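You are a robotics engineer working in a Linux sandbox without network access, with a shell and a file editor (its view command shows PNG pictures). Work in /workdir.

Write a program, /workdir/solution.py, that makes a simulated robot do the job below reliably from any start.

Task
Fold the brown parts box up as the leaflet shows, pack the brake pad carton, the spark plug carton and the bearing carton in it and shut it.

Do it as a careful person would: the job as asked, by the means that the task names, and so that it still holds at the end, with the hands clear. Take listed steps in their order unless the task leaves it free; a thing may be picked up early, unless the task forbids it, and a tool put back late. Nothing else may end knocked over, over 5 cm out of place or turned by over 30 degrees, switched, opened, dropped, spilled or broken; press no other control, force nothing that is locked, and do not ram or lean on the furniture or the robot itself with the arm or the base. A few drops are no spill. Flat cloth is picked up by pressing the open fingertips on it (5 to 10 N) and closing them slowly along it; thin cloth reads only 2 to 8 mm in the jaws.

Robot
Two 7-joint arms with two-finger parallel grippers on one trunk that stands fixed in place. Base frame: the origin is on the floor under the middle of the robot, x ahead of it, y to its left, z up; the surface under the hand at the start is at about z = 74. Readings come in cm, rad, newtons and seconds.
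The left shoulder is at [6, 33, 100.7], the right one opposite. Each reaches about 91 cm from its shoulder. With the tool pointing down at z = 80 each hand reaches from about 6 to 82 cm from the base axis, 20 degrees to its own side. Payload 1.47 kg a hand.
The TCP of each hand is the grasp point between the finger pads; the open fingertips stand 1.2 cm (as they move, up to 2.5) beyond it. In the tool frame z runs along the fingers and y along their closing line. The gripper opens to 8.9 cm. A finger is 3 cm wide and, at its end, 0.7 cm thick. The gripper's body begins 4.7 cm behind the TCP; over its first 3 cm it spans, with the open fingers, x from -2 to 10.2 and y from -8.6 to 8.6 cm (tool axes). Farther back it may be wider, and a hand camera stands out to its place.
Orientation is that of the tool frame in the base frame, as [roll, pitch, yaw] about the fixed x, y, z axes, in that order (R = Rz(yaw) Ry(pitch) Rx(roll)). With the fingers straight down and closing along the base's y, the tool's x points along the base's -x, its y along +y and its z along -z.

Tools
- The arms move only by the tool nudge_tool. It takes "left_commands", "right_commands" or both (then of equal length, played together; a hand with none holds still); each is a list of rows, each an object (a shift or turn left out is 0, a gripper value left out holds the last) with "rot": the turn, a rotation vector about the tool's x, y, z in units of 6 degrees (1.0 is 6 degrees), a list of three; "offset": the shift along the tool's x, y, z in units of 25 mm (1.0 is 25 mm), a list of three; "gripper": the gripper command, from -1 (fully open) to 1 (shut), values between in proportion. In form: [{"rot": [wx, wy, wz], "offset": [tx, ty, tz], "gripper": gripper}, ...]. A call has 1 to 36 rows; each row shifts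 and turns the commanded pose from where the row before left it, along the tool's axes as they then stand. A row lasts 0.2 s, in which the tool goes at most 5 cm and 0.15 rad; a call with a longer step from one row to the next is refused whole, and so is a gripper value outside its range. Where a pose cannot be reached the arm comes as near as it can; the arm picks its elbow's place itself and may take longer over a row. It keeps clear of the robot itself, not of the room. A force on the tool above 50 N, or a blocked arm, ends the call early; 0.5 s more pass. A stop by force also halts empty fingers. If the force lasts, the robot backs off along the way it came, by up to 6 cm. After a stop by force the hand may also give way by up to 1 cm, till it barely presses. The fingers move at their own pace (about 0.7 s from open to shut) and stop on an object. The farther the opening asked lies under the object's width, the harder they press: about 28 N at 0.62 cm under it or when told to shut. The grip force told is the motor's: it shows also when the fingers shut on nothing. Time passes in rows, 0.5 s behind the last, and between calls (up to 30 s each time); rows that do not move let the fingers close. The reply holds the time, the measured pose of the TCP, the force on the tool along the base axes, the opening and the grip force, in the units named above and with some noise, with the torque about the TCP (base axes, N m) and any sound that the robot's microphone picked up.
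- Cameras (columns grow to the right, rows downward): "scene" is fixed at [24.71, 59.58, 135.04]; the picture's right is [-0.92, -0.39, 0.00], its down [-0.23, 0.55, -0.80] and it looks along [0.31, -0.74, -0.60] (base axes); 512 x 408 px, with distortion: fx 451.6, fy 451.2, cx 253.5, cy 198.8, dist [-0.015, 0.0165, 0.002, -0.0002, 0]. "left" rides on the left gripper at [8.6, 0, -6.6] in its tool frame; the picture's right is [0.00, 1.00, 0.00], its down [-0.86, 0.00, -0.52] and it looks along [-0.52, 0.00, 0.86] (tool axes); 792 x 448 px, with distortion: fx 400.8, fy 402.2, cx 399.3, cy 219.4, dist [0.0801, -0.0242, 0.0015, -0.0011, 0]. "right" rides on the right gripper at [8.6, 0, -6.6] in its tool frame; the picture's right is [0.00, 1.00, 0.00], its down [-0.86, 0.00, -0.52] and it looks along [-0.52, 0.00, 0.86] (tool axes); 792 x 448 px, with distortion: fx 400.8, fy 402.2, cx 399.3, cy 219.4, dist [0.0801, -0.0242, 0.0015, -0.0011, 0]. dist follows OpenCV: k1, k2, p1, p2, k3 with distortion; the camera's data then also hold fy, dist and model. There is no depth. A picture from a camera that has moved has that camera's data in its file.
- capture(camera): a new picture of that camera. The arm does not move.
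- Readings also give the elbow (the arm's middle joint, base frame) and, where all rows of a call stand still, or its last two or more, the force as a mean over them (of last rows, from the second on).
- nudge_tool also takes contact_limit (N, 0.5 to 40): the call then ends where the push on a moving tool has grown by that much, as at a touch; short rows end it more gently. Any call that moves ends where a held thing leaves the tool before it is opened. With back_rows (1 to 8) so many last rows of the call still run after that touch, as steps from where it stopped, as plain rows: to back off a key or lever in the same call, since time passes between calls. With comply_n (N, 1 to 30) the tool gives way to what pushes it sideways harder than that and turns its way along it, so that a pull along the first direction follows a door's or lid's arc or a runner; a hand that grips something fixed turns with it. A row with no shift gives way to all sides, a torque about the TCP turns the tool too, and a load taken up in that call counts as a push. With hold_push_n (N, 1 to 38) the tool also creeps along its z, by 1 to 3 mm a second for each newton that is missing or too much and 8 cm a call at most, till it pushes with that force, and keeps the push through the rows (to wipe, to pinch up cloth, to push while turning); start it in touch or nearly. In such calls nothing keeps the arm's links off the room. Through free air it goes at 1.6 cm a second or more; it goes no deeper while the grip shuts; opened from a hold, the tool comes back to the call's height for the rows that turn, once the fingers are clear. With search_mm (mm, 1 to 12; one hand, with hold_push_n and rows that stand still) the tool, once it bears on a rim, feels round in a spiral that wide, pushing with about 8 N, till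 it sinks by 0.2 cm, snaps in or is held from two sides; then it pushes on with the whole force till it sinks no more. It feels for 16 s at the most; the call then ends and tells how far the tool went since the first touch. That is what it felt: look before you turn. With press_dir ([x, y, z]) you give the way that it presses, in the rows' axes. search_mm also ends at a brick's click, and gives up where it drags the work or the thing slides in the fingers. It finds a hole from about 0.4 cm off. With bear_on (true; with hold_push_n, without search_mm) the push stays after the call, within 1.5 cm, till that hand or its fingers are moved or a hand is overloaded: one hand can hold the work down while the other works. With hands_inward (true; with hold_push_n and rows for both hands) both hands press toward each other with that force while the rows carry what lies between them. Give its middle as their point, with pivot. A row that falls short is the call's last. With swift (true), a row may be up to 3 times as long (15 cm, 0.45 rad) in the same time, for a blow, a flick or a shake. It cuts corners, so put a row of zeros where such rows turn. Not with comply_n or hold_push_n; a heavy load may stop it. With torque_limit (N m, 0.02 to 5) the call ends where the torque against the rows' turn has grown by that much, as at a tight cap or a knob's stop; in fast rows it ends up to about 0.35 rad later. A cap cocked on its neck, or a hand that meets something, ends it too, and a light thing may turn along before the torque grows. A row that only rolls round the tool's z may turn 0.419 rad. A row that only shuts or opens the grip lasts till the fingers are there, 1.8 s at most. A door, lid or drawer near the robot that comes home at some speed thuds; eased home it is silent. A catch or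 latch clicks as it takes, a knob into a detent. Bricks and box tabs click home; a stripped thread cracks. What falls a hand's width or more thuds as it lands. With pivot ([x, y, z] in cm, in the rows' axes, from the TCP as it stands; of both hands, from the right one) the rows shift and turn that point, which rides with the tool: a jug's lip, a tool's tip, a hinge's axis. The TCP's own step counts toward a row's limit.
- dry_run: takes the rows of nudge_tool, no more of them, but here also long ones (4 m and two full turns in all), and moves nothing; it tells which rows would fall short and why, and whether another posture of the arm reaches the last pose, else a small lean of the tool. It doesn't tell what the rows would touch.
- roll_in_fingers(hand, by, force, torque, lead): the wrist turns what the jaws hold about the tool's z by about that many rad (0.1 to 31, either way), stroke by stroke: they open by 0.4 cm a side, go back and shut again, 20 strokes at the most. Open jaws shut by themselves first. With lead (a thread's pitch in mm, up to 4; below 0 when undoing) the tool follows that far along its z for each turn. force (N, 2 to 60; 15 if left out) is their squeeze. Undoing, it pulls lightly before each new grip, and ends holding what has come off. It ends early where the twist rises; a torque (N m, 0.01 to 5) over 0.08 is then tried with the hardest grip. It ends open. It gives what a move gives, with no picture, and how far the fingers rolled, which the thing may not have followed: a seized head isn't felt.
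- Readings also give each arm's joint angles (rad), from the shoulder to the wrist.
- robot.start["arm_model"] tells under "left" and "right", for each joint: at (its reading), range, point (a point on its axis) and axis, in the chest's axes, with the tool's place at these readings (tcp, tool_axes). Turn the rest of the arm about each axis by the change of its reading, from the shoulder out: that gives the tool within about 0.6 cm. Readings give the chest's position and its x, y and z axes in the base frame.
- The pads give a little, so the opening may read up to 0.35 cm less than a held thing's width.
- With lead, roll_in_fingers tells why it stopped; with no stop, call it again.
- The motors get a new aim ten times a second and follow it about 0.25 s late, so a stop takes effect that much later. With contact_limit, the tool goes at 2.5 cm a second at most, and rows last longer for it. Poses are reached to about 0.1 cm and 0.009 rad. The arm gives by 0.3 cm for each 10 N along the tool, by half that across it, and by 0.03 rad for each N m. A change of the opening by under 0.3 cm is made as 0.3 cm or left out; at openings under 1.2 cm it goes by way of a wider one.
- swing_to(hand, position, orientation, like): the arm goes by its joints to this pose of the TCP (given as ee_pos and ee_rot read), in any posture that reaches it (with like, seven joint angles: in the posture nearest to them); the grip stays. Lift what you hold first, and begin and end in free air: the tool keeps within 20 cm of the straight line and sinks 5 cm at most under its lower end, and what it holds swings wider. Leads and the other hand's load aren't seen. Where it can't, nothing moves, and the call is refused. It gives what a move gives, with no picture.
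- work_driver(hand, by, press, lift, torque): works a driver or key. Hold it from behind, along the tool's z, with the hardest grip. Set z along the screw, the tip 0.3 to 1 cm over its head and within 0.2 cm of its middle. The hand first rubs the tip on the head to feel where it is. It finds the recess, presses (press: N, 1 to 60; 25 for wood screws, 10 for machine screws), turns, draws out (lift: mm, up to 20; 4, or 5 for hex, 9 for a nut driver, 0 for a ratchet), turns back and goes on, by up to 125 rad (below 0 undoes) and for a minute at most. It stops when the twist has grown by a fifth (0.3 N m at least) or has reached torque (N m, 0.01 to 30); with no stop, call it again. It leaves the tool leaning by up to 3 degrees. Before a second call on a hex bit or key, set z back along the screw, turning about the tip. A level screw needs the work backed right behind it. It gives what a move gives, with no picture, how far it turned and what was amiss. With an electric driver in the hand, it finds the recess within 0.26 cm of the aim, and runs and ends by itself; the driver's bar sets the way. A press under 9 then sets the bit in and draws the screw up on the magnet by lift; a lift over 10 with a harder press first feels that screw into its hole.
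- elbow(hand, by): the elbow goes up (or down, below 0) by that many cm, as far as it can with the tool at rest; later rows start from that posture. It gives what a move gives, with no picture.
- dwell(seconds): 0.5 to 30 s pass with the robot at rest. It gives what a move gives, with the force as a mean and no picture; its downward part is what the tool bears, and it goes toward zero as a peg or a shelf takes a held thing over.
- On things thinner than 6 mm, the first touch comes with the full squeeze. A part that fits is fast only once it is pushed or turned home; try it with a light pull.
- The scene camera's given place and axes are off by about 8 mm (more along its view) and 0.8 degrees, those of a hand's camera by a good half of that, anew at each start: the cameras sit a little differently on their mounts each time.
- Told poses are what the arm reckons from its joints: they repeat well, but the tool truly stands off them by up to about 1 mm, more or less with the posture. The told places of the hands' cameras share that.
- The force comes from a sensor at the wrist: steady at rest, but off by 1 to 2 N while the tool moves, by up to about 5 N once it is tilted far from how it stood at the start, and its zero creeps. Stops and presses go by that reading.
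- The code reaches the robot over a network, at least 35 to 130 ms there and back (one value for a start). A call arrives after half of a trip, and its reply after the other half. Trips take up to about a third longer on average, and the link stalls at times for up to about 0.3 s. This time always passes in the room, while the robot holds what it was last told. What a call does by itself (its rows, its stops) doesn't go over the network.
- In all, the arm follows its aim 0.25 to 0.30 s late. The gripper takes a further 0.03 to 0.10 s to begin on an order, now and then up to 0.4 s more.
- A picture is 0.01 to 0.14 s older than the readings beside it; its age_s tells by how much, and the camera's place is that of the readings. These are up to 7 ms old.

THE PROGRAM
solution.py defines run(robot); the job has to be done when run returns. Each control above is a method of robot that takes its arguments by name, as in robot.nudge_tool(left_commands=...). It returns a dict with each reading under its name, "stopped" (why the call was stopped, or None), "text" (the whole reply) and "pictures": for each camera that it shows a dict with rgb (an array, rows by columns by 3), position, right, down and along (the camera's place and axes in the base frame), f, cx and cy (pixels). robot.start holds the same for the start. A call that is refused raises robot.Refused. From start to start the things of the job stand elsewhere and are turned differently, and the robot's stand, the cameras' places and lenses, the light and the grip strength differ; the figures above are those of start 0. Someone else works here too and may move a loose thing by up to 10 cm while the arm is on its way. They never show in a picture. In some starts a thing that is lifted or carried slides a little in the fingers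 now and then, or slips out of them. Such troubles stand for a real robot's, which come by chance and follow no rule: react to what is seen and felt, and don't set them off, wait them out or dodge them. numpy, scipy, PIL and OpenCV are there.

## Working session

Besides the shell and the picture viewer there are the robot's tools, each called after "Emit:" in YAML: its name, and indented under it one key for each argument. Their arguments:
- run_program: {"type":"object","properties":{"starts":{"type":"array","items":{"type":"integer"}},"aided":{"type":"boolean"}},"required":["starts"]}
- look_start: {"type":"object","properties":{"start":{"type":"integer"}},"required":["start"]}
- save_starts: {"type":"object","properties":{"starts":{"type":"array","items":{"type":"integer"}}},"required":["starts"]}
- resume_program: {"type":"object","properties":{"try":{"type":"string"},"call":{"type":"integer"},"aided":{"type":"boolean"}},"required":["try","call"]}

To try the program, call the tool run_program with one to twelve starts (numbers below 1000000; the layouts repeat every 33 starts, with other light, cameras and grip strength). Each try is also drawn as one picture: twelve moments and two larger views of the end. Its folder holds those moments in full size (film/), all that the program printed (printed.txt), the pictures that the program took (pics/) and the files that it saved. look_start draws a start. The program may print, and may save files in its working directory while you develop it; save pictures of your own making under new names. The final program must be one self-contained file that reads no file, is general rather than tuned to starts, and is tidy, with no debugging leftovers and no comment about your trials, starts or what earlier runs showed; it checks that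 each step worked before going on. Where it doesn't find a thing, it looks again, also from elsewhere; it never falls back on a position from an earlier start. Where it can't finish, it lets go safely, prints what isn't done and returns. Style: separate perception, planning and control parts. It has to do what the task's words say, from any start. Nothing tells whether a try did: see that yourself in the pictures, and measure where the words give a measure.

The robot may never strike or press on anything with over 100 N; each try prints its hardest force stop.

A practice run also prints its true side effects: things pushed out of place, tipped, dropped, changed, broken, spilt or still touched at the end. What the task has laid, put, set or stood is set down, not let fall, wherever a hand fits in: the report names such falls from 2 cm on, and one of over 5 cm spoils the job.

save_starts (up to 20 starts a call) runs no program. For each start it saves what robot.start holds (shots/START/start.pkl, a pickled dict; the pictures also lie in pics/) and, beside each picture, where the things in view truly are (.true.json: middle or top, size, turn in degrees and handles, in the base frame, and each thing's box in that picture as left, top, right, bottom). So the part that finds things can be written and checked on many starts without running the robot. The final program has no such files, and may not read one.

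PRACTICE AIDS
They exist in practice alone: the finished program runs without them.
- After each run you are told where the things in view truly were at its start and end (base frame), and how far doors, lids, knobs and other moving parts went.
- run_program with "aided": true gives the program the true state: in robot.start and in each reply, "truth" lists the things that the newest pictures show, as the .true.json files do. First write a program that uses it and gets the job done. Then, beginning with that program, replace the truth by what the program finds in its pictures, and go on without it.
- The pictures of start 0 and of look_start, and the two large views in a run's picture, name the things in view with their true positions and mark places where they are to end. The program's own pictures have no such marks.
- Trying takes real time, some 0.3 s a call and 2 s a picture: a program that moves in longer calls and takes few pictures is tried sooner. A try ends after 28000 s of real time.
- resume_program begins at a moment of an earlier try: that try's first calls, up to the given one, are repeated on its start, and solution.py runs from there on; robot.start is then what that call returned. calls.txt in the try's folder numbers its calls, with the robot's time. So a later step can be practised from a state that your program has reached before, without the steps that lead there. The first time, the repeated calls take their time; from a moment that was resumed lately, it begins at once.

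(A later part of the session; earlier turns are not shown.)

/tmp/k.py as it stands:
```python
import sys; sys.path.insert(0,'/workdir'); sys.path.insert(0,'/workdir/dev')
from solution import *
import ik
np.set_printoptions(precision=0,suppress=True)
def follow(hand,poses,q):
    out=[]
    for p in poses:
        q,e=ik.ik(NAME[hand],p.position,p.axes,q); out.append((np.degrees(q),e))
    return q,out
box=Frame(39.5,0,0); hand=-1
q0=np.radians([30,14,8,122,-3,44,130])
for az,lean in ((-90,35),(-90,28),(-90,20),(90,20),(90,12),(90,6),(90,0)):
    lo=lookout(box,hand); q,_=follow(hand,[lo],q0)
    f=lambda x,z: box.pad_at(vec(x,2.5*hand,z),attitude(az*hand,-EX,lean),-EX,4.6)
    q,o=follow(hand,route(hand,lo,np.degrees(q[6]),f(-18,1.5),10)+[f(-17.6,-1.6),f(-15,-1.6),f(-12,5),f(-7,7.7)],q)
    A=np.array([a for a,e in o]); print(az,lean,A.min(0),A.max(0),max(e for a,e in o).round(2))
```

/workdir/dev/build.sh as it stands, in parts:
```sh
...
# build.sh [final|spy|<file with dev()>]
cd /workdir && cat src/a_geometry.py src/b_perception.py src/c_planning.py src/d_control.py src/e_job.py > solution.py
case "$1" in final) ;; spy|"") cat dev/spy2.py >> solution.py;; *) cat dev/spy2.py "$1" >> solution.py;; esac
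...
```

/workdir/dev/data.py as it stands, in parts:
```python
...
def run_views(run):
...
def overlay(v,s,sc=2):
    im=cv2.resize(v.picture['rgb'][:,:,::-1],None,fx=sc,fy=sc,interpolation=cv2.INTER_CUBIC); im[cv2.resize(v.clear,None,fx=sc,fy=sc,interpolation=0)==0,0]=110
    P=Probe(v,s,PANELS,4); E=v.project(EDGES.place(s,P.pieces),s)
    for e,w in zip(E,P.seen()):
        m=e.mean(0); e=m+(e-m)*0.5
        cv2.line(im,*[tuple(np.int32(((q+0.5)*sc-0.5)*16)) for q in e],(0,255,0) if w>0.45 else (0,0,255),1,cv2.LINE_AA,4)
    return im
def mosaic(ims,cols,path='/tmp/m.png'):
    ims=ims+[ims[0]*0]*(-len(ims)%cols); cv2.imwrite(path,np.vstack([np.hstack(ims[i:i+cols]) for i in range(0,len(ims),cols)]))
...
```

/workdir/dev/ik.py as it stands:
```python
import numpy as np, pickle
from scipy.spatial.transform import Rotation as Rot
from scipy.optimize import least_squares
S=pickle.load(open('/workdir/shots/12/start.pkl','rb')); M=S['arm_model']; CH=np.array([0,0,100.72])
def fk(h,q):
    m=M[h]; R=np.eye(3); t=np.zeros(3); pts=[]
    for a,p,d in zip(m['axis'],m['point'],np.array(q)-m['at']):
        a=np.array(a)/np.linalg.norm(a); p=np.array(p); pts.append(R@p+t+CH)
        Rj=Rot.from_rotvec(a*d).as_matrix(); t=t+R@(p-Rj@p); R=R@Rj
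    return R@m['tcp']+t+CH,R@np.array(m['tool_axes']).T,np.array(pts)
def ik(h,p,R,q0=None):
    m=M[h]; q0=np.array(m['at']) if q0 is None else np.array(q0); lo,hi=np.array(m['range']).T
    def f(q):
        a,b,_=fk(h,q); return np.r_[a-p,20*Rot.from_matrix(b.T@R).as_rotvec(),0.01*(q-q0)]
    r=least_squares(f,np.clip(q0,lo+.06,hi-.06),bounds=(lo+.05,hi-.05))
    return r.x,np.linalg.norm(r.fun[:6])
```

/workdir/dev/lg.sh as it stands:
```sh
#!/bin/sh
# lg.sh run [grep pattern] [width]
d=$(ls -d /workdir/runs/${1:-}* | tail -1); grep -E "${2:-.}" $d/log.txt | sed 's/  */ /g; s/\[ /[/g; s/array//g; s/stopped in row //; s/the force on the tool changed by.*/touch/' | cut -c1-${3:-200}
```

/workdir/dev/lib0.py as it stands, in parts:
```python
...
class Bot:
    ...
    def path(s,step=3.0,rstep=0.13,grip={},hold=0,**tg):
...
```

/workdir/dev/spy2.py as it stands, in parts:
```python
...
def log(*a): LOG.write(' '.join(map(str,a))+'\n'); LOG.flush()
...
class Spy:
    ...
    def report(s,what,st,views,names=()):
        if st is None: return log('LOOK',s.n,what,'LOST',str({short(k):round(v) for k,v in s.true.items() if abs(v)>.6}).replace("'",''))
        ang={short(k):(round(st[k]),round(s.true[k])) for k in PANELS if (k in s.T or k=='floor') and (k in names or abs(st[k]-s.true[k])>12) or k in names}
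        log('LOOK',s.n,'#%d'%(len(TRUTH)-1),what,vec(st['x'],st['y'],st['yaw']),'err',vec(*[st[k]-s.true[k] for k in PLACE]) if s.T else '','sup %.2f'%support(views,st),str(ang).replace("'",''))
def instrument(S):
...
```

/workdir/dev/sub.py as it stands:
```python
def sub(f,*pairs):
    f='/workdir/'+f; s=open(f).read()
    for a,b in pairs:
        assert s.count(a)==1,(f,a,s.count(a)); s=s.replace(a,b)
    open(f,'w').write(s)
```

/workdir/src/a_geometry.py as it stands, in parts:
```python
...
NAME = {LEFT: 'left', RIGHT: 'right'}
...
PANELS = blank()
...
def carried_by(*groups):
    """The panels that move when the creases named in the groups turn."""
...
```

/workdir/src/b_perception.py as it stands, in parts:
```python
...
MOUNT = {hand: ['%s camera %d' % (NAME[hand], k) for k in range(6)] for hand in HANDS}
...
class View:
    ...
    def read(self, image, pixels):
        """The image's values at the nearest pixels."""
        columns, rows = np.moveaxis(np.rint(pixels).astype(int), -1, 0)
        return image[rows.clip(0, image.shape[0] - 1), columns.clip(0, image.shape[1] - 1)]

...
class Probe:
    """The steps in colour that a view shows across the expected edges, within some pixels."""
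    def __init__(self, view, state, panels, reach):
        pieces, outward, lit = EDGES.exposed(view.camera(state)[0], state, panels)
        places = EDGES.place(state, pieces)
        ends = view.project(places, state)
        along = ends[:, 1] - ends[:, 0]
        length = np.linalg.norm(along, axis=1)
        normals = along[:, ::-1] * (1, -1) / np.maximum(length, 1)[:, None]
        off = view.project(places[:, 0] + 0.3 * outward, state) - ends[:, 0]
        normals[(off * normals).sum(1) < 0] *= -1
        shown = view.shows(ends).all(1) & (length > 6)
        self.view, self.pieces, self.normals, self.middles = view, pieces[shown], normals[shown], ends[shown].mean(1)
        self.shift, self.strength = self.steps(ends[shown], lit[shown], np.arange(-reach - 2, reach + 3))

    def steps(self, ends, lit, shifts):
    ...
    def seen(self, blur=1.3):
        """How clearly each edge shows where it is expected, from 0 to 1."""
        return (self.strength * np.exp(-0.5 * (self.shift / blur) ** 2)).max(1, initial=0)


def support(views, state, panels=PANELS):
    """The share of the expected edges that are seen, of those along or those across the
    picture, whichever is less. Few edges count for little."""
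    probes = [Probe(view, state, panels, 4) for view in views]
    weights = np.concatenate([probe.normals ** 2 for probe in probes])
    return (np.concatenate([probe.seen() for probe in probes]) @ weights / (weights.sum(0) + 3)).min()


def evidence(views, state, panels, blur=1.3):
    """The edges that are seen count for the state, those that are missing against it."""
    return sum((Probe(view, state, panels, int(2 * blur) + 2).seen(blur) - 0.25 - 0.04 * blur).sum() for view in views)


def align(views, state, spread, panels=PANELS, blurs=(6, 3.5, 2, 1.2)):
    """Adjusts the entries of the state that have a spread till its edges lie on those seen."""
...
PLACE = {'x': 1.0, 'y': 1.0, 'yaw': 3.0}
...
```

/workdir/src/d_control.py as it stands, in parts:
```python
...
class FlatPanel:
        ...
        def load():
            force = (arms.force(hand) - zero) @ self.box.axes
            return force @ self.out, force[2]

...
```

```bash
cd /workdir && dev/lg.sh 038_start6 '^[A-Z=]' 220; echo; dev/lg.sh 038_start11 '^[A-Z=]' 220
```

```text
== find the blank and the cartons 0
LOOK 4 #1 calibrate [48.69 -8.39 12.65] err [-0.02 -0.01 0.02] sup 0.70 {}
LOOK 4 #1 calibrate [48.69 -8.39 12.62] err [-0.02 -0.01 -0. ] sup 0.70 {}
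LOOK 4 #1 calibrate [48.69 -8.39 12.67] err [-0.03 -0.02 0.05] sup 0.69 {}
LOOK 4 #1 calibrate [48.69 -8.39 12.68] err [-0.02 -0.02 0.05] sup 0.70 {}
LOOK 8 #3 calibrate [48.67 -8.39 12.64] err [-0.03 -0.01 0.08] sup 0.66 {}
SEE 8 #3 brake pad carton (([55.21, -42.64, 94.32]), 'm0.04', ([0.01, 0.16, 0.32])) 
SEE 8 #3 spark plug carton (([50.31, 12.79, -42.86]), 'm0.16', ([0.11, -0.81, -0.86])) 
SEE 8 #3 bearing carton (([58.82, 13.95, -5.59]), 'm0.08', ([-0.08, -0.45, 2.41])) 
== make room round the blank 54
SEE 10 #4 bearing carton (([58.84, 14.42, 172.64]), 'm0.09', ([-0.06, 0.02, 0.64])) 
END 14 #5 bearing carton [-393. -391. -361. -307. -231. -96. 47. 187. 314.]
SEE 21 #6 bearing carton (([58.47, 22.98, 83.2 ]), 'm0.08', ([-0.03, -0.02, 1.2 ])) 
SEE 23 #7 spark plug carton (([50.36, 13.67, 142.17]), 'm0.07', ([0.16, 0.07, 4.17])) 
END 27 #8 spark plug carton [-393. -368. -317. -245. -156. -34. 91. 209. 313.]
SEE 34 #9 spark plug carton (([47.6 , 24.18, 145.64]), 'm0.07', ([0.1 , 0.08, 3.64])) 
== fold up the sides 120
LOOK 38 #10 left fold_sides [48.62 -8.39 12.63] err [-0.09 -0.01 0.04] sup 0.64 {}
LOOK 49 #11 left fold_sides [48.72 -8.47 12.49] err [-0.07 -0.01 -0.06] sup 0.59 {Lside: (80, 81), Lfront ear: (-32, -32), Lback ear: (-32, -32)}
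LOOK 52 #12 right fold_sides [48.72 -8.54 12.54] err [-0.02 -0.05 0.15] sup 0.56 {}
LOOK 58 #13 right fold_sides [43.93 -0.02 0.26] err [-0.01 -0.01 0.2 ] sup 0.58 {}
LOOK 61 #14 right fold_sides [43.91 -0.03 0.27] err [-0.03 -0.02 0.2 ] sup 0.58 {}
LOOK 72 #15 right fold_sides [43.96 0.09 0.5 ] err [-0.02 -0.06 0.21] sup 0.58 {Rside: (79, 80), Rfront ear: (-26, -27), Rback ear: (-27, -27)}
== fold in the ears 276
LOOK 81 #16 right fold_ears [43.99 0.13 0.5 ] err [-0.05 -0.02 0.22] sup 0.68 {Rfront ear: (78, 78), Rback ear: (93, 93)}
LOOK 86 #17 left fold_ears [43.83 0.16 0.29] err [-0.11 0.01 0.01] sup 0.52 {}
LOOK 95 #18 left fold_ears [43.86 0.14 0.19] err [-0.08 0.02 0.09] sup 0.59 {Lfront ear: (78, 78), Lback ear: (93, 94)}
== raise the front wall 384
LOOK 100 #19 left raise_front [43.87 0.18 -0.08] err [-0.09 0.1 -0.15] sup 0.52 {front wall: (45, 41)}
== roll the front wall over and lock it 424
LOOK 103 #20 right lock_front [43.83 -0.03 0.49] err [-0.08 -0.05 0.45] sup 0.54 {}
LOOK 106 #21 left lock_front [43.76 0.04 0.06] err [-0.09 0.19 -0.26] sup 0.48 {}
LOOK 116 #22 left lock_front [43.92 -0.24 -0.23] err [-0.12 -0.03 0.01] sup 0.45 {front wall: (92, 91), wall top: (98, 98), inner wall: (13, 16), Rfront ear: (78, 90)}
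LOOK 133 #23 left lock_front [43.98 -0.16 -0.1 ] err [-0.07 -0.01 0.26] sup 0.42 {front wall: (90, 89), wall top: (82, 81), inner wall: (97, 98)}
== raise the back wall 545
LOOK 136 #24 right raise_back [44.05 -0.15 -0.07] err [0.01 -0.01 0.14] sup 0.60 {}
LOOK 144 #25 right raise_back [44.08 -0.21 -0.02] err [0.03 -0.07 0.19] sup 0.48 {floor: (37, 36)}
== fold the lid's wings 587
LOOK 156 #26 right fold_wings [44.06 -0.13 0.26] err [-0.07 -0.05 0.32] sup 0.46 {Rwing: (88, 90)}
LOOK 161 #27 left fold_wings [44.02 -0.1 0.01] err [-0.11 0.02 -0.04] sup 0.45 {}
LOOK 175 #28 left fold_wings [43.99 -0.09 0.03] err [-0.05 0.04 -0.02] sup 0.44 {Lwing: (87, 89)}
== fold the lid's flap 708
LOOK 181 #29 right fold_flap [44.19 -0.06 -0.05] err [0.05 0.03 0.03] sup 0.61 {back wall: (33, 33)}
LOOK 191 #30 right fold_flap [44.15 -0.09 0.02] err [0.01 -0. 0.1 ] sup 0.64 {back wall: (35, 36), lid: (1, 0), flap: (65, 0)}
== pack the cartons 805
SEE 194 #31 brake pad carton (([55.28, -42.84, 94.27]), 'm0.07', ([0.08, -0.04, 0.27])) 
END 198 #32 brake pad carton [-326. -317. -284. -231. -162. -33. 99. 225. 335.]
END 200 #33 brake pad carton [-326. -316. -283. -230. -161. -33. 99. 225. 336.]
LOOK 201 #34 left pack [44.09 -0.05 0.06] err [-0.04 0.04 0.18] sup 0.55 {}
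SEE 208 #35 brake pad carton (([44.06, -4.38, 179.91]), 'm0.03', ([-0.14, 0.02, -0.09])) 
SEE 208 #35 brake pad carton (([44.25, -4.39, 179.95]), 'm0.03', ([0.05, 0.01, -0.05])) 
LOOK 209 #36 left pack [44.12 -0.02 0.07] err [-0.03 0.07 0. ] sup 0.60 {}
SEE 212 #37 spark plug carton (([47.63, 24.16, -34.99]), 'm0.07', ([0.13, 0.06, 3.01])) 
END 216 #38 spark plug carton [-395. -370. -319. -247. -157. -35. 90. 208. 312.]
END 218 #39 spark plug carton [-393. -368. -318. -246. -156. -34. 90. 209. 313.]
LOOK 219 #40 right pack [44.14 -0.05 -0.1 ] err [-0.04 0.03 -0.14] sup 0.60 {}
SEE 226 #41 spark plug carton (([44.31, 1.17, 2.92]), 'm0.17', ([0.11, -0.23, 2.92])) 
SEE 226 #41 spark plug carton (([44.42, 1.18, 2.87]), 'm0.21', ([0.22, -0.22, 2.87])) 
SEE 228 #42 spark plug carton (([43.72, 1.8 , 12.12]), 'm0.33', ([-0.48, 0.4 , 12.12])) 
SEE 228 #42 spark plug carton (([43.8 , 1.89, 12.25]), 'm0.36', ([-0.4 , 0.49, 12.25])) 
SEE 230 #43 spark plug carton (([44.3 , 1.39, 179.46]), 'm0.09', ([0.1 , -0.01, -0.54])) 
SEE 230 #43 spark plug carton (([44.25, 1.57, -0.98]), 'm0.13', ([0.05, 0.17, -0.98])) 
SEE 232 #44 spark plug carton (([44.1 , 1.36, 0.43]), 'm0.10', ([-0.1 , -0.04, 0.43])) 
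SEE 232 #44 spark plug carton (([44.2 , 1.29, 180.33]), 'm0.13', ([0. , -0.11, 0.33])) 
LOOK 233 #45 right pack [44.13 -0.04 -0.1 ] err [-0.03 0.04 -0.11] sup 0.61 {}
SEE 235 #46 bearing carton (([58.47, 22.98, -6.57]), 'm0.09', ([-0.03, -0.02, 1.43])) 
END 239 #47 bearing carton [-392. -389. -359. -304. -228. -93. 50. 189. 316.]
END 241 #48 bearing carton [-393. -390. -359. -305. -228. -93. 49. 188. 315.]
LOOK 242 #49 right pack [44.14 -0.05 -0.11] err [-0.03 0.03 -0.15] sup 0.61 {}
SEE 249 #50 bearing carton (([44.11, 5.47, 90. ]), 'm0.05', ([-0.19, -0.03, -0. ])) 
SEE 249 #50 bearing carton (([44.24, 5.47, -0.12]), 'm0.08', ([-0.06, -0.03, -0.12])) 
LOOK 250 #51 right pack [44.13 -0.05 -0.13] err [-0.02 0.05 -0.07] sup 0.62 {}
SEE 253 #52 brake pad carton (([44.01, -4.38, 180.25]), 'm0.04', ([-0.19, 0.02, 0.25])) 
SEE 253 #52 brake pad carton (([44.21, -4.39, 180.18]), 'm0.03', ([0.01, 0.01, 0.18])) 
SEE 256 #53 spark plug carton (([43.88, 1.31, 180.74]), 'm0.04', ([-0.32, -0.09, 0.74])) 
SEE 256 #53 spark plug carton (([44.09, 1.32, 180.78]), 'm0.06', ([-0.11, -0.08, 0.78])) 
SEE 258 #54 bearing carton (([44.11, 5.47, 180.29]), 'm0.05', ([-0.19, -0.03, 0.29])) 
SEE 258 #54 bearing carton (([44.24, 5.47, 90.05]), 'm0.08', ([-0.06, -0.03, 0.05])) 
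== shut the lid 940
LOOK 260 #55 right shut [44.16 -0.05 -0.05] err [0. 0.03 -0.01] sup 0.60 {}
LOOK 264 #56 left shut [43.82 -0.11 -0.28] err [2.3 -0.07 0.21] sup 0.57 {lid: (68, 66)}
LOOK 275 #57 left shut [43.61 -0.05 0.02] err [-0.09 0.03 0.04] sup 0.65 {back wall: (87, 87), lid: (94, 93), flap: (87, 63)}
FINAL 34.49999999999994 {x: np.float64(43.7), y: np.float64(-0.1), yaw: np.float64(-0.0), floor: 0.0, front wall: 89.4, wall top: 81.3, inner wall: 97.7, back wall: 87.2, lid: 93.3, flap: 63.2, Lside: 89.8, Lfront ear: 8

== find the blank and the cartons 0
LOOK 4 #1 calibrate [59.53 -5.75 -26.2 ] err [-0.04 -0.06 0.17] sup 0.68 {}
LOOK 4 #1 calibrate [59.53 -5.75 -26.18] err [-0.04 -0.06 0.19] sup 0.68 {}
LOOK 4 #1 calibrate [54.41 -3.7 -24.52] err [-5.16 1.99 1.85] sup 0.12 {}
LOOK 4 #1 calibrate [59.04 -5.53 -26.38] err [-0.53 0.16 -0.01] sup 0.44 {}
LOOK 8 #3 calibrate [59.53 -5.76 -26.13] err [-0.05 -0.06 0.23] sup 0.67 {}
SEE 8 #3 brake pad carton (([54.99, -28.27, 23.51]), 'm0.05', ([-0.11, 0.03, -0.49])) 
SEE 8 #3 spark plug carton (([51.25, 17.3 , 33.46]), 'm0.09', ([-0.25, -0.1 , -1.54])) 
SEE 8 #3 bearing carton (([63.23, 23.03, 168.24]), 'm0.14', ([-0.47, -0.27, 2.24])) 
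== make room round the blank 56
SEE 10 #4 brake pad carton (([55.23, -28.38, 22.89]), 'm0.06', ([0.13, -0.08, -1.11])) 
PRINT Setback: the brake pad carton is not between the fingers.
SEE 17 #5 brake pad carton (([45.97, -25.81, 21.34]), 'm0.05', ([0.17, -0.11, -1.66])) 
SEE 20 #6 spark plug carton (([51.79, 17.29, 32.93]), 'm0.08', ([0.29, -0.11, -2.07])) 
END 24 #7 spark plug carton [-397. -379. -334. -266. -180. -63. 61. 180. 288.]
SEE 31 #8 spark plug carton (([51.66, 23.7 , 31.46]), 'm0.08', ([0.26, -0.1 , -1.54])) 
== fold up the sides 120
LOOK 34 #9 right fold_sides [59.56 -5.75 -26.17] err [-0.02 -0.05 0.2 ] sup 0.68 {}
LOOK 45 #10 right fold_sides [59.57 -5.72 -25.91] err [-0.05 -0.09 0.22] sup 0.67 {Rside: (79, 79), Rfront ear: (-24, -25), Rback ear: (-25, -25)}
LOOK 48 #11 left fold_sides [59.55 -5.72 -25.97] err [-0.05 -0.09 0.16] sup 0.58 {}
LOOK 54 #12 left fold_sides [47.71 -0.02 0.07] err [-0.08 -0.04 0.05] sup 0.67 {}
LOOK 57 #13 left fold_sides [47.72 -0.02 0.07] err [-0.07 -0.04 0.06] sup 0.70 {}
LOOK 68 #14 left fold_sides [47.76 -0.19 -0.29] err [-0.08 -0.04 -0. ] sup 0.57 {Lside: (81, 80), Lfront ear: (-28, -29), Lback ear: (-27, -29)}
== fold in the ears 280
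LOOK 77 #15 left fold_ears [47.76 -0.14 -0.31] err [-0.08 0.01 -0.02] sup 0.61 {Lfront ear: (78, 77), Lback ear: (94, 94)}
LOOK 82 #16 right fold_ears [47.72 -0.29 -0.15] err [-0.02 -0.12 0.25] sup 0.68 {}
LOOK 91 #17 right fold_ears [47.76 -0.29 -0.02] err [-0.04 -0.14 0.19] sup 0.65 {Rfront ear: (78, 78), Rback ear: (93, 93)}
== raise the front wall 395
LOOK 96 #18 right raise_front [47.75 -0.29 0.13] err [-0.07 -0.14 0.43] sup 0.59 {front wall: (43, 41)}
== roll the front wall over and lock it 439
LOOK 99 #19 left lock_front [47.7 -0.11 -0.14] err [-0.09 0.01 -0.1 ] sup 0.46 {}
LOOK 102 #20 right lock_front [47.76 -0.39 0.47] err [-0.05 -0.17 0.51] sup 0.55 {}
LOOK 112 #21 right lock_front [48.06 -0.05 1.01] err [-0.01 -0.04 -0. ] sup 0.44 {front wall: (91, 91), wall top: (96, 98), inner wall: (13, 16)}
LOOK 129 #22 right lock_front [48.07 -0.14 0.92] err [-0.03 -0.06 0.01] sup 0.43 {front wall: (91, 91), wall top: (81, 81), inner wall: (96, 98)}
== raise the back wall 561
LOOK 132 #23 left raise_back [48.09 -0.1 1.09] err [-0.02 -0.02 0.2 ] sup 0.57 {}
LOOK 140 #24 left raise_back [48.01 -0.08 0.81] err [-0.09 -0.01 -0.05] sup 0.49 {floor: (32, 31)}
== fold the lid's wings 608
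LOOK 153 #25 left fold_wings [48. -0.1 0.66] err [-0.03 0.05 -0.12] sup 0.46 {Lwing: (63, 88)}
LOOK 159 #26 left fold_wings [47.99 -0.11 0.74] err [-0.03 0.04 -0.04] sup 0.49 {Lwing: (64, 93)}
LOOK 165 #27 left fold_wings [47.99 -0.08 0.68] err [-0.03 0.07 -0.11] sup 0.49 {Lwing: (64, 96)}
LOOK 171 #28 left fold_wings [48. -0.11 0.65] err [-0.03 0.05 -0.14] sup 0.47 {Lwing: (64, 98)}
PRINT SETBACK fold the lid's wings it did not work in 4 attempts
FINAL 39.49999999999992 {x: np.float64(48.0), y: np.float64(-0.1), yaw: np.float64(0.8), floor: 31.3, front wall: 90.6, wall top: 81.7, inner wall: 97.5, back wall: 0.0, lid: 0.1, flap: 0.2, Lside: 89.9, Lfront ear: 89.5
```

```bash
cd /workdir && cat >> dev/data.py <<'EOF'
def job_states(run):
    d=glob.glob('/workdir/runs/'+run)[0]; return [t['state'] for t in json.load(open(d+'/truth.json'))]
EOF
cat > /tmp/a.py <<'EOF'
exec(open('/workdir/dev/data.py').read())
sv,V=run_views('038_start11'); S=job_states('038_start11')
v=V[25]; s=dict(S[26]); 
ims=[]
for a in (63,88):
    s['left wing']=a; ims.append(overlay(v,s,2)[:, 200:1200])
mosaic(ims,2)
for a in range(40,112,4):
    s['left wing']=a; p=Probe(v,s,{'left wing'},4); print(a,len(p.pieces),round(evidence([v],s,{'left wing'}),2),round(evidence([v],s,{'left wing'},3.5),2), round(evidence([v],s,PANELS),2))
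EOF
python3 /tmp/a.py
```

```text
40 16 -4.66 -5.58 23.98
44 16 -4.49 -5.3 24.15
48 16 -2.75 -0.93 25.89
52 16 0.04 2.19 28.68
56 16 1.26 4.58 29.9
60 16 1.37 5.08 30.0
64 23 6.78 7.27 34.9
68 23 3.12 4.16 31.5
72 23 1.44 2.59 29.47
76 23 1.02 2.33 29.05
80 23 1.31 4.56 29.95
84 23 5.23 8.9 33.87
88 23 5.67 10.37 34.31
92 23 4.71 8.12 33.35
96 23 2.26 4.58 30.9
100 23 0.97 1.88 29.6
104 23 0.25 0.49 28.89
108 23 -0.75 -0.34 27.89
```

View /tmp/m.png

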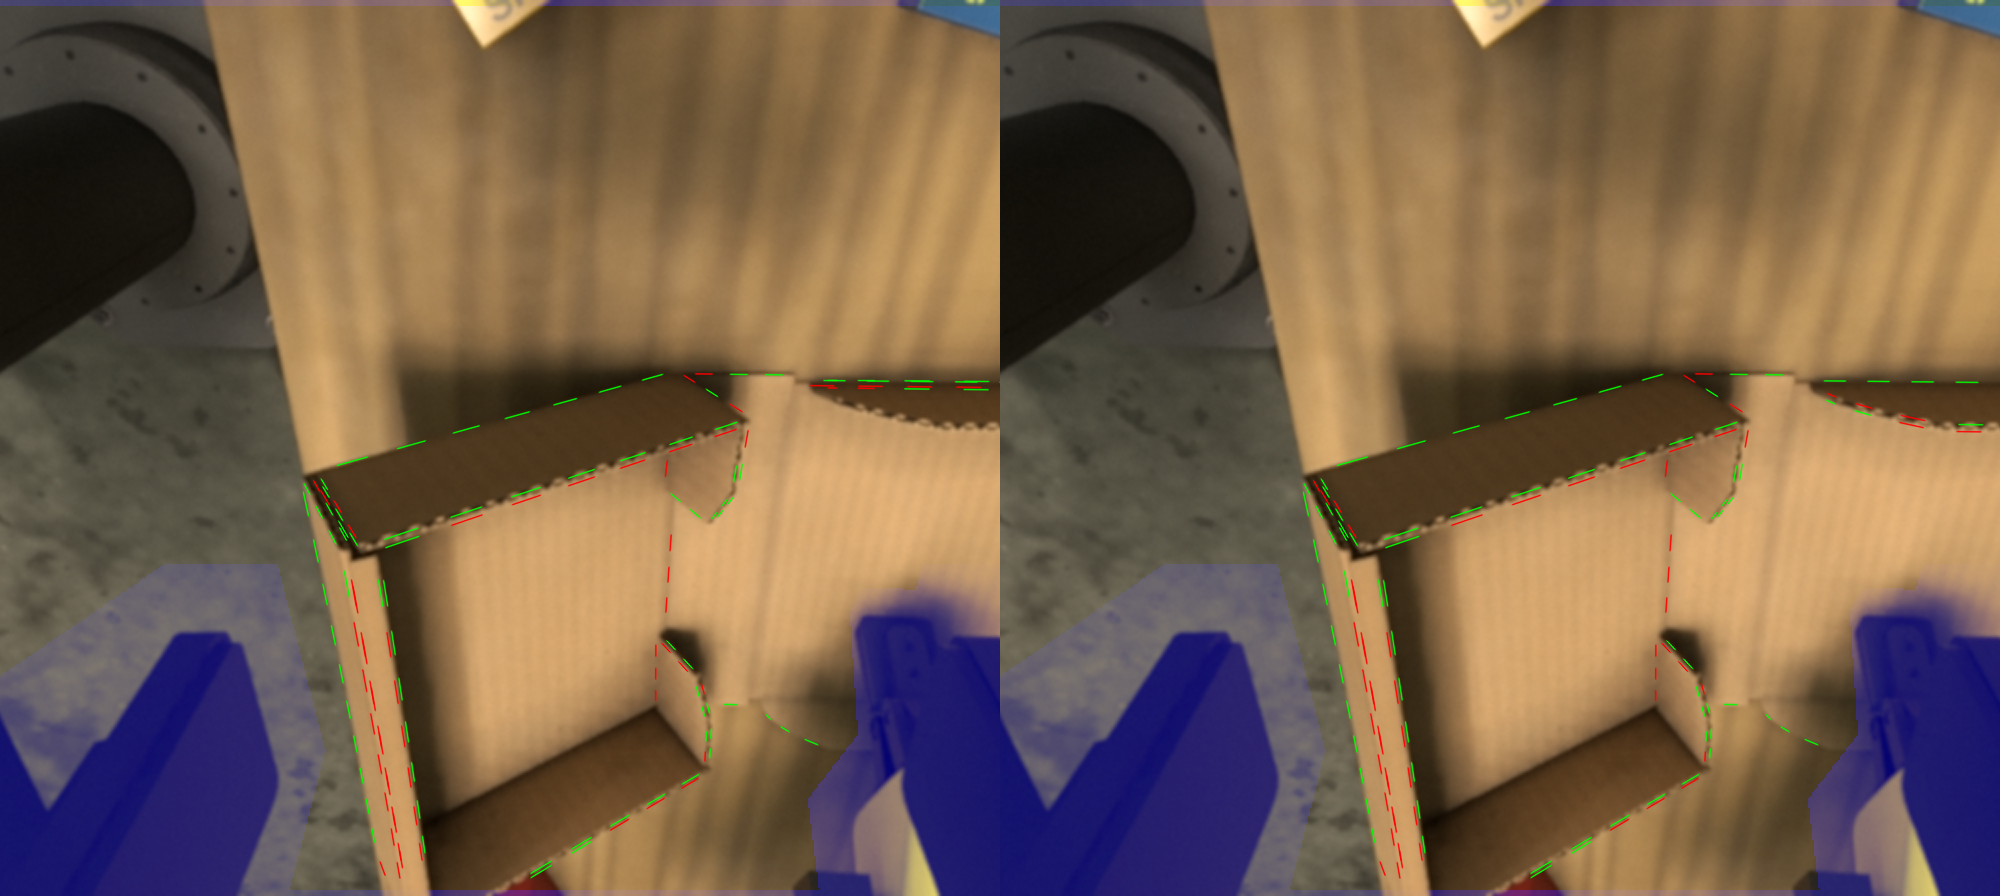

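```bash
cd /workdir && ls runs | tr '\n' ' '; ls /tmp/*.pkl; nproc; for r in 035_start9 035_start5 035_start12 033_start1 036_start12; do python3 - <<EOF
import json
T=json.load(open('/workdir/runs/$r/truth.json')); print('$r',len(T),[t['tag'] for t in T][:70])
EOF
done | cut -c1-1500
```

```text
002_start0 003_start0 004_start0 005_start0 006_start0 007_start10 007_start12 007_start2 007_start8 008_start12 009_start12 010_start12 011_start12 012_start12 013_start12 014_start12 015_start12 016_start12 017_start12 018_start12 019_start12 020_start12 021_start12 022_start12 023_start12 024_start12 025_start12 026_start12 027_start12 028_start12 029_start12 030_start12 031_start0 031_start1 031_start12 031_start14 031_start5 031_start9 032_start1 032_start12 032_start9 033_start1 033_start12 033_start9 034_start9 035_start12 035_start5 035_start9 036_start12 037_start11 037_start14 037_start6 038_start11 038_start14 038_start6 /tmp/mount_033_start1.pkl
/tmp/mount_035_start12.pkl
/tmp/mount_035_start5.pkl
/tmp/mount_035_start9.pkl
2
035_start9 55 ['survey1', 'survey1', 'survey2', 'survey2', 'flat', 'flat', 'parked', 'parked', 'held', 'prised', 'side', 'side', 'dragged', 'held', 'prised', 'side', 'ears1', 'ears1', 'held', 'ears2', 'front', 'front', 'pinched', 'rolled', 'astride', 'astride', 'squeezed', 'locked', 'locked', 'held', 'reared', 'prised', 'wing', 'held', 'prised', 'wing', 'lowered', 'flap', 'flap', 'carton', 'inhand', 'packing', 'packed', 'carton', 'inhand', 'packing', 'packed', 'carton', 'inhand', 'packing', 'packed', 'ajar', 'ajar', 'shut', 'shut']
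035_start5 49 ['survey1', 'survey1', 'survey2', 'survey2', 'flat', 'flat', 'parked', 'held', 'prised', 'side', 'side', 'dragged', 'held', 'prised', 'side', 'ears1', 'ears1', 'held', 'ears2', 'front', 'front', 'pinched', 'rolled', 'astride', 'astride', 'squeezed', 'locked', 'locked', 'held', 'reared', 'prised', 'wing', 'held', 'prised', 'wing', 'lowered', 'flap', 'flap', 'carton', 'inhand', 'packing', 'packed', 'carton', 'inhand', 'packing', 'packed', 'carton', 'carton', 'carton']
035_start12 53 ['survey1', 'survey1', 'survey2', 'survey2', 'flat', 'flat', 'held', 'prised', 'side', 'side', 'dragged', 'held', 'prised', 'side', 'ears1', 'ears1', 'held', 'ears2', 'front', 'front', 'pinched', 'rolled', 'astride', 'astride', 'squeezed', 'locked', 'locked', 'held', 'reared', 'prised', 'wing', 'held', 'prised', 'wing', 'lowered', 'flap', 'flap', 'carton', 'inhand', 'packing', 'packed', 'carton', 'inhand', 'packing', 'packed', 'carton', 'inhand', 'packing', 'packed', 'ajar', 'ajar', 'ajar', 'ajar']
033_start1 21 ['survey1', 'survey1', 'survey2', 'survey2', 'flat', 'flat', 'parked', 'held', 'prised', 'side', 'side', 'dragged', 'held', 'prised', 'side', 'ears1', 'ears1', 'held', 'ears2', 'ears2', 'ears2']
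036_start12 7 ['', '', '', '', '', '', '']
```

```bash
cd /workdir && mkdir -p dev/mounts && cp /tmp/mount_*.pkl dev/mounts/ && python3 - <<'EOF'
import json,pickle
T=json.load(open('/workdir/runs/038_start11/truth.json')); print([(i,t['tag']) for i,t in enumerate(T)])
print(pickle.load(open('/tmp/mount_035_start9.pkl','rb')))
EOF
cat > dev/scans.py <<'EOF'
# offline replay of the angle scans on logged views
exec(open('/workdir/dev/data.py').read())
import re,time
def cases(runs=None):
    for run in runs or ['035_start9','035_start5','035_start12','033_start1','038_start11','038_start14','038_start6']:
        sv,V=run_views(run)
        if os.path.exists('/workdir/dev/mounts/mount_%s.pkl'%run):
            m=pickle.load(open('/workdir/dev/mounts/mount_%s.pkl'%run,'rb')); m={k:m[k] for k in MOUNT[1]+MOUNT[-1]}
            for i,v in enumerate(V):
                n=NAME[v.hand]; t=v.tag
                spec={'side':[{n+' side':(0,100)},{n+' front ear':(-50,20)},{n+' back ear':(-50,20)}],'ears1':[{n+' back ear':(-50,130)},{n+' front ear':(-50,130)}],
                      'front':[{'front wall':(0,70)}],'reared':[{'floor':(0,60)}],'wing':[{n+' wing':(0,110)}],'lowered':[{'back wall':(5,60)}],'flap':[{'back wall':(5,50),'lid':(0,36)},{'flap':(0,110)}]}
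                spec['ears2']=spec['ears1']
                if t in spec and not (t=='side' and v.true[n+' side']<5) and not(t=='ears1' and v.true[n+' back ear']<50): yield run,i,v,{**v.true,**m},spec[t]
        else:
            S=job_states(run); m={k:S[-1][k] for k in MOUNT[1]+MOUNT[-1]}
            for line in open('/workdir/runs/%s/log.txt'%run):
                g=re.match(r'LOOK \d+ #(\d+) \w+ (\w+) .*\{(.+)\}',line)
                if not g: continue
                i=int(g.group(1)); v=V[i]; n=NAME[v.hand]
                spec={'fold_sides':[{n+' side':(0,100)},{n+' front ear':(-50,20)},{n+' back ear':(-50,20)}],'fold_ears':[{n+' back ear':(-50,130)},{n+' front ear':(-50,130)}],
                      'raise_front':[{'front wall':(0,70)}],'raise_back':[{'floor':(0,60)}],'fold_wings':[{n+' wing':(0,110)}],
                      'fold_flap':[{'back wall':(5,50),'lid':(0,36)},{'flap':(0,110)}] if 'flap' in g.group(3) else [{'back wall':(5,60)}]}.get(g.group(2))
                if spec:
                    t={**v.true,**m}
                    if 'flap' in g.group(3): t['flap']=S[i+1]['flap']
                    yield run,i,v,t,spec
if __name__=='__main__':
    for run,i,v,t,spec in cases(sys.argv[1:]):
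        s=align([v],t,PLACE); out=[]
        for k,sp in enumerate(spec):
            if len(sp)>1: continue
            (name,(lo,hi)),=sp.items(); panels=carried_by(sp)-carried_by(*spec[k+1:])
            A=np.arange(lo,hi+1,2.); E=np.array([evidence([v],{**s,name:a},panels) for a in A]); near=abs(A-t[name])<9
            out.append('%s %d: %.1f / %.1f@%d%s'%(name.replace('left ','L').replace('right ','R'),t[name],E[near].max(),E[~near].max(),A[~near][E[~near].argmax()],' !!' if E[near].max()<1.3*E[~near].max()+.3 else ''))
        print(run[4:],i,'sup %.2f'%support([v],s),' | '.join(out))
EOF
time python3 dev/scans.py > /tmp/scan0.txt; grep -c . /tmp/scan0.txt; grep '!!' /tmp/scan0.txt
```

```text
[(0, 'survey'), (1, 'survey'), (2, 'survey'), (3, 'survey'), (4, 'find<park<make_room'), (5, 'find<park<make_room'), (6, 'find<park<make_room'), (7, 'take<move_aside<park<make_room'), (8, 'find<park<make_room'), (9, 'look<hold<fold<fold_side<fold_sides'), (10, 'look<fold_side<fold_sides'), (11, 'look<bring<bring_to_workplace<fold_sides'), (12, 'look<bring_to_workplace<fold_sides'), (13, 'look<hold<fold<fold_side<fold_sides'), (14, 'look<fold_side<fold_sides'), (15, 'look<fold_ears_of<fold_ears'), (16, 'look<hold<fold<fold_ears_of<fold_ears'), (17, 'look<fold_ears_of<fold_ears'), (18, 'look<raise_front'), (19, 'look<lock<lock_front'), (20, 'look<lock<lock_front'), (21, 'look<lock<lock_front'), (22, 'look<check<lock_front'), (23, 'look<hold<rear<raise_back'), (24, 'look<raise_back'), (25, 'look<fold_wing<fold_wings'), (26, 'look<fold_wing<fold_wings'), (27, 'look<fold_wing<fold_wings'), (28, 'look<fold_wing<fold_wings'), (29, ''), (30, '')]
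{'left camera 0': np.float64(-0.2995059995519366), 'left camera 1': np.float64(0.5331051427180454), 'left camera 2': np.float64(0.22249980265676148), 'left camera 3': np.float64(-0.101756335797854), 'left camera 4': np.float64(0.16496657450837557), 'left camera 5': np.float64(-0.3537797257043249), 'right camera 0': np.float64(-0.22678469428309847), 'right camera 1': np.float64(-0.4948346438162062), 'right camera 2': np.float64(0.11853646131099306), 'right camera 3': np.float64(-0.37000837767123745), 'right camera 4': np.float64(0.057597680278565044), 'right camera 5': np.float64(-0.18285628433782564)}
72
start9 15 sup 0.62 Rside 79: 6.9 / 7.2@64 !! | Rfront ear -24: 4.9 / 0.7@-14 | Rback ear -24: 3.8 / 0.9@-34
start9 32 sup 0.56 Rwing 87: 9.6 / 9.0@64 !!
start9 35 sup 0.48 Lwing 87: 6.9 / 5.2@66 !!
start9 37 sup 0.63 flap 0: -1.4 / 1.9@64 !!
start5 31 sup 0.59 Lwing 88: 11.8 / 9.4@64 !!
start5 34 sup 0.59 Rwing 90: 11.7 / 8.9@64 !!
start5 36 sup 0.55 flap 0: -1.3 / 2.5@66 !!
start12 13 sup 0.57 Lside 80: 3.1 / 3.6@62 !! | Lfront ear -32: 3.5 / -0.8@-8 | Lback ear -32: 2.9 / 0.0@-20
start12 30 sup 0.45 Lwing 89: 8.2 / 9.3@64 !!
start12 35 sup 0.51 flap 0: -1.7 / 1.7@66 !!
start1 19 sup 0.47 Lback ear 93: 0.7 / 0.0@-50 | Lfront ear 77: 0.0 / 0.0@-50 !!
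start11 10 sup 0.66 Rside 79: 8.2 / 6.9@66 !! | Rfront ear -24: 4.4 / 0.1@-6 | Rback ear -24: 3.5 / 0.2@-14
start11 25 sup 0.48 Lwing 88: 6.5 / 6.5@64 !!
start11 26 sup 0.51 Lwing 93: 7.4 / 8.1@64 !!
start11 27 sup 0.50 Lwing 95: 6.6 / 9.1@64 !!
start11 28 sup 0.49 Lwing 98: 7.4 / 9.7@64 !!
start14 9 sup 0.56 Rside 80: 5.0 / 3.8@66 !! | Rfront ear -31: 3.5 / 0.4@-20 | Rback ear -31: 3.3 / -0.1@-44
start14 20 sup 0.45 Rwing 90: 7.2 / 7.8@64 !!
start14 22 sup 0.53 Lwing 88: 11.5 / 11.3@64 !!
start6 15 sup 0.61 Rside 79: 6.3 / 5.8@66 !! | Rfront ear -27: 3.0 / -0.2@-8 | Rback ear -27: 4.9 / 0.4@-16
start6 26 sup 0.44 Rwing 90: 8.6 / 10.3@64 !!
real	0m20.883s
user	0m20.225s
sys	0m0.653s
```

```bash
cd /workdir && python3 - <<'EOF'
exec(open('dev/sub.py').read())
sub('src/b_perception.py',
("""        self.shift, self.strength = self.steps(ends[shown], lit[shown], np.arange(-reach - 2, reach + 3))
""","""        self.lengths = length[shown]
        self.shift, self.strength = self.steps(ends[shown], lit[shown], np.arange(-reach - 2, reach + 3))
"""),
("""        return (self.strength * np.exp(-0.5 * (self.shift / blur) ** 2)).max(1, initial=0)
""","""        return (self.strength * np.exp(-0.5 * (self.shift / blur) ** 2)).max(1, initial=0)

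    def shares(self, blur):
        \"\"\"Edges that fall on one line of the picture, as of a panel seen edge on, count as one.\"\"\"
        apart = self.middles[None] - self.middles[:, None]
        across = np.einsum('ijk,ik->ij', apart, self.normals)
        along = np.sqrt(np.maximum((apart ** 2).sum(2) - across ** 2, 0))
        overlap = np.maximum(1 - along / self.lengths, 0) * (self.normals @ self.normals.T) ** 8
        return 1 / (overlap * np.exp(-0.5 * (across / (blur + KK)) ** 2)).sum(1)
"""),
("""    return sum((Probe(view, state, panels, int(2 * blur) + 2).seen(blur) - 0.25 - 0.04 * blur).sum() for view in views)
""","""    probes = [Probe(view, state, panels, int(2 * blur) + 2) for view in views]
    return sum((probe.seen(blur) - 0.25 - 0.04 * blur) @ probe.shares(blur) for probe in probes)
"""))
EOF
for k in 1.5 4; do sed "s/^def cases/KK=$k\ndef cases/" dev/scans.py > /tmp/s$k.py; python3 /tmp/s$k.py > /tmp/scan$k.txt & done; wait; for k in 1.5 4; do echo K $k; grep '!!' /tmp/scan$k.txt; done; grep -E 'wing|side' /tmp/scan1.5.txt | cut -d'|' -f1 > /tmp/x1;  grep -E 'wing|side' /tmp/scan4.txt | cut -d'|' -f1 | cut -d: -f2 | paste /tmp/x1 -
```

```text
K 1.5
start9 37 sup 0.63 flap 0: -1.1 / 1.7@64 !!
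start5 20 sup 0.69 front wall 41: 7.4 / 6.0@32 !!
start5 36 sup 0.55 flap 0: -0.8 / 2.2@66 !!
start12 13 sup 0.57 Lside 80: 2.3 / 2.9@62 !! | Lfront ear -32: 2.9 / -0.4@-4 | Lback ear -32: 2.2 / -0.1@-20
start12 35 sup 0.51 flap 0: -1.3 / 1.5@66 !!
start1 19 sup 0.47 Lback ear 93: 0.6 / 0.0@-50 | Lfront ear 77: 0.0 / 0.0@-50 !!
K 4
start9 37 sup 0.63 flap 0: -1.0 / 1.2@64 !!
start5 20 sup 0.69 front wall 41: 7.4 / 6.0@32 !!
start5 36 sup 0.55 flap 0: -0.8 / 1.6@66 !!
start12 13 sup 0.57 Lside 80: 1.8 / 2.2@62 !! | Lfront ear -32: 2.5 / -0.2@-4 | Lback ear -32: 1.8 / -0.0@-18
start12 35 sup 0.51 flap 0: -1.2 / 1.1@66 !!
start12 36 sup 0.51 flap 63: 1.2 / 0.8@36 !!
start1 19 sup 0.47 Lback ear 93: 0.6 / 0.0@-50 | Lfront ear 77: 0.0 / 0.0@-50 !!
start6 11 sup 0.56 Lside 80: 0.8 / 0.5@58 !! | Lfront ear -31: 3.0 / -0.5@2 | Lback ear -32: 1.1 / -0.4@-20
start9 10 sup 0.57 Lside 80: 2.4 / 0.9@52 	 1.8 / 0.9@52 
start9 15 sup 0.62 Rside 79: 5.8 / 3.5@64 	 5.1 / 2.8@64 
start9 32 sup 0.56 Rwing 87: 8.4 / 4.0@64	 7.7 / 3.4@64
start9 35 sup 0.48 Lwing 87: 5.9 / 2.8@64	 5.5 / 2.5@98
start5 9 sup 0.64 Rside 80: 9.3 / 3.5@66 	 7.9 / 2.4@66 
start5 14 sup 0.62 Lside 78: 7.5 / 3.2@62 	 6.3 / 2.5@62 
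start5 31 sup 0.59 Lwing 88: 9.8 / 4.1@64	 8.7 / 3.8@98
start5 34 sup 0.59 Rwing 90: 9.8 / 4.5@58	 8.8 / 3.4@58
start12 8 sup 0.65 Rside 79: 6.9 / 1.4@62 	 5.7 / 1.1@62 
start12 13 sup 0.57 Lside 80: 2.3 / 2.9@62 !! 	 1.8 / 2.2@62 !! 
start12 30 sup 0.45 Lwing 89: 7.1 / 4.2@64	 6.5 / 3.5@64
start12 33 sup 0.51 Rwing 91: 9.5 / 4.0@64	 8.5 / 3.2@64
start1 9 sup 0.59 Rside 80: 8.0 / 3.8@66 	 7.0 / 2.8@66 
start1 14 sup 0.53 Lside 81: 5.2 / 2.3@66 	 4.8 / 1.9@94 
start11 10 sup 0.66 Rside 79: 6.7 / 3.5@66 	 5.6 / 2.7@66 
start11 14 sup 0.58 Lside 79: 3.2 / 0.9@54 	 2.9 / 0.7@54 
start11 25 sup 0.48 Lwing 88: 5.6 / 2.9@64	 5.1 / 2.7@98
start11 26 sup 0.51 Lwing 93: 6.5 / 3.7@64	 6.2 / 3.1@64
start11 27 sup 0.50 Lwing 95: 5.9 / 4.2@64	 5.6 / 3.4@64
start11 28 sup 0.49 Lwing 98: 6.4 / 4.5@64	 6.1 / 3.7@64
start14 5 sup 0.61 Lside 81: 4.6 / 2.3@58 	 4.2 / 1.8@58 
start14 9 sup 0.56 Rside 80: 4.1 / 2.1@66 	 3.4 / 1.5@66 
start14 20 sup 0.45 Rwing 90: 6.4 / 3.3@64	 6.0 / 2.9@64
start14 22 sup 0.53 Lwing 88: 9.5 / 5.1@64	 8.4 / 4.2@64
start6 11 sup 0.56 Lside 80: 1.3 / 0.7@58 	 0.8 / 0.5@58 !! 
start6 15 sup 0.61 Rside 79: 5.3 / 3.1@66 	 4.7 / 2.4@66 
start6 26 sup 0.44 Rwing 90: 7.3 / 4.6@64	 6.6 / 3.8@64
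start6 28 sup 0.40 Lwing 89: 3.1 / 1.8@64	 2.8 / 1.3@64
```

```bash
cd /workdir && sed -i 's/(blur + KK)/(blur + 1.5)/' src/b_perception.py && cat > /tmp/a.py <<'EOF'
__name__='x'
exec(open('/workdir/dev/scans.py').read())
ims=[]
for run,i,v,t,spec in cases(['035_start12','038_start6']):
    if (run,i) in (('035_start12',13),('038_start6',11),('038_start6',28),('035_start12',36)):
        s=align([v],t,PLACE); ims.append(overlay(v,s,2)[200:896,300:1300] if i!=36 else overlay(v,s,2)[100:796,584:1584])
mosaic(ims,2)
EOF
python3 /tmp/a.py
```

```text
(no output)
```

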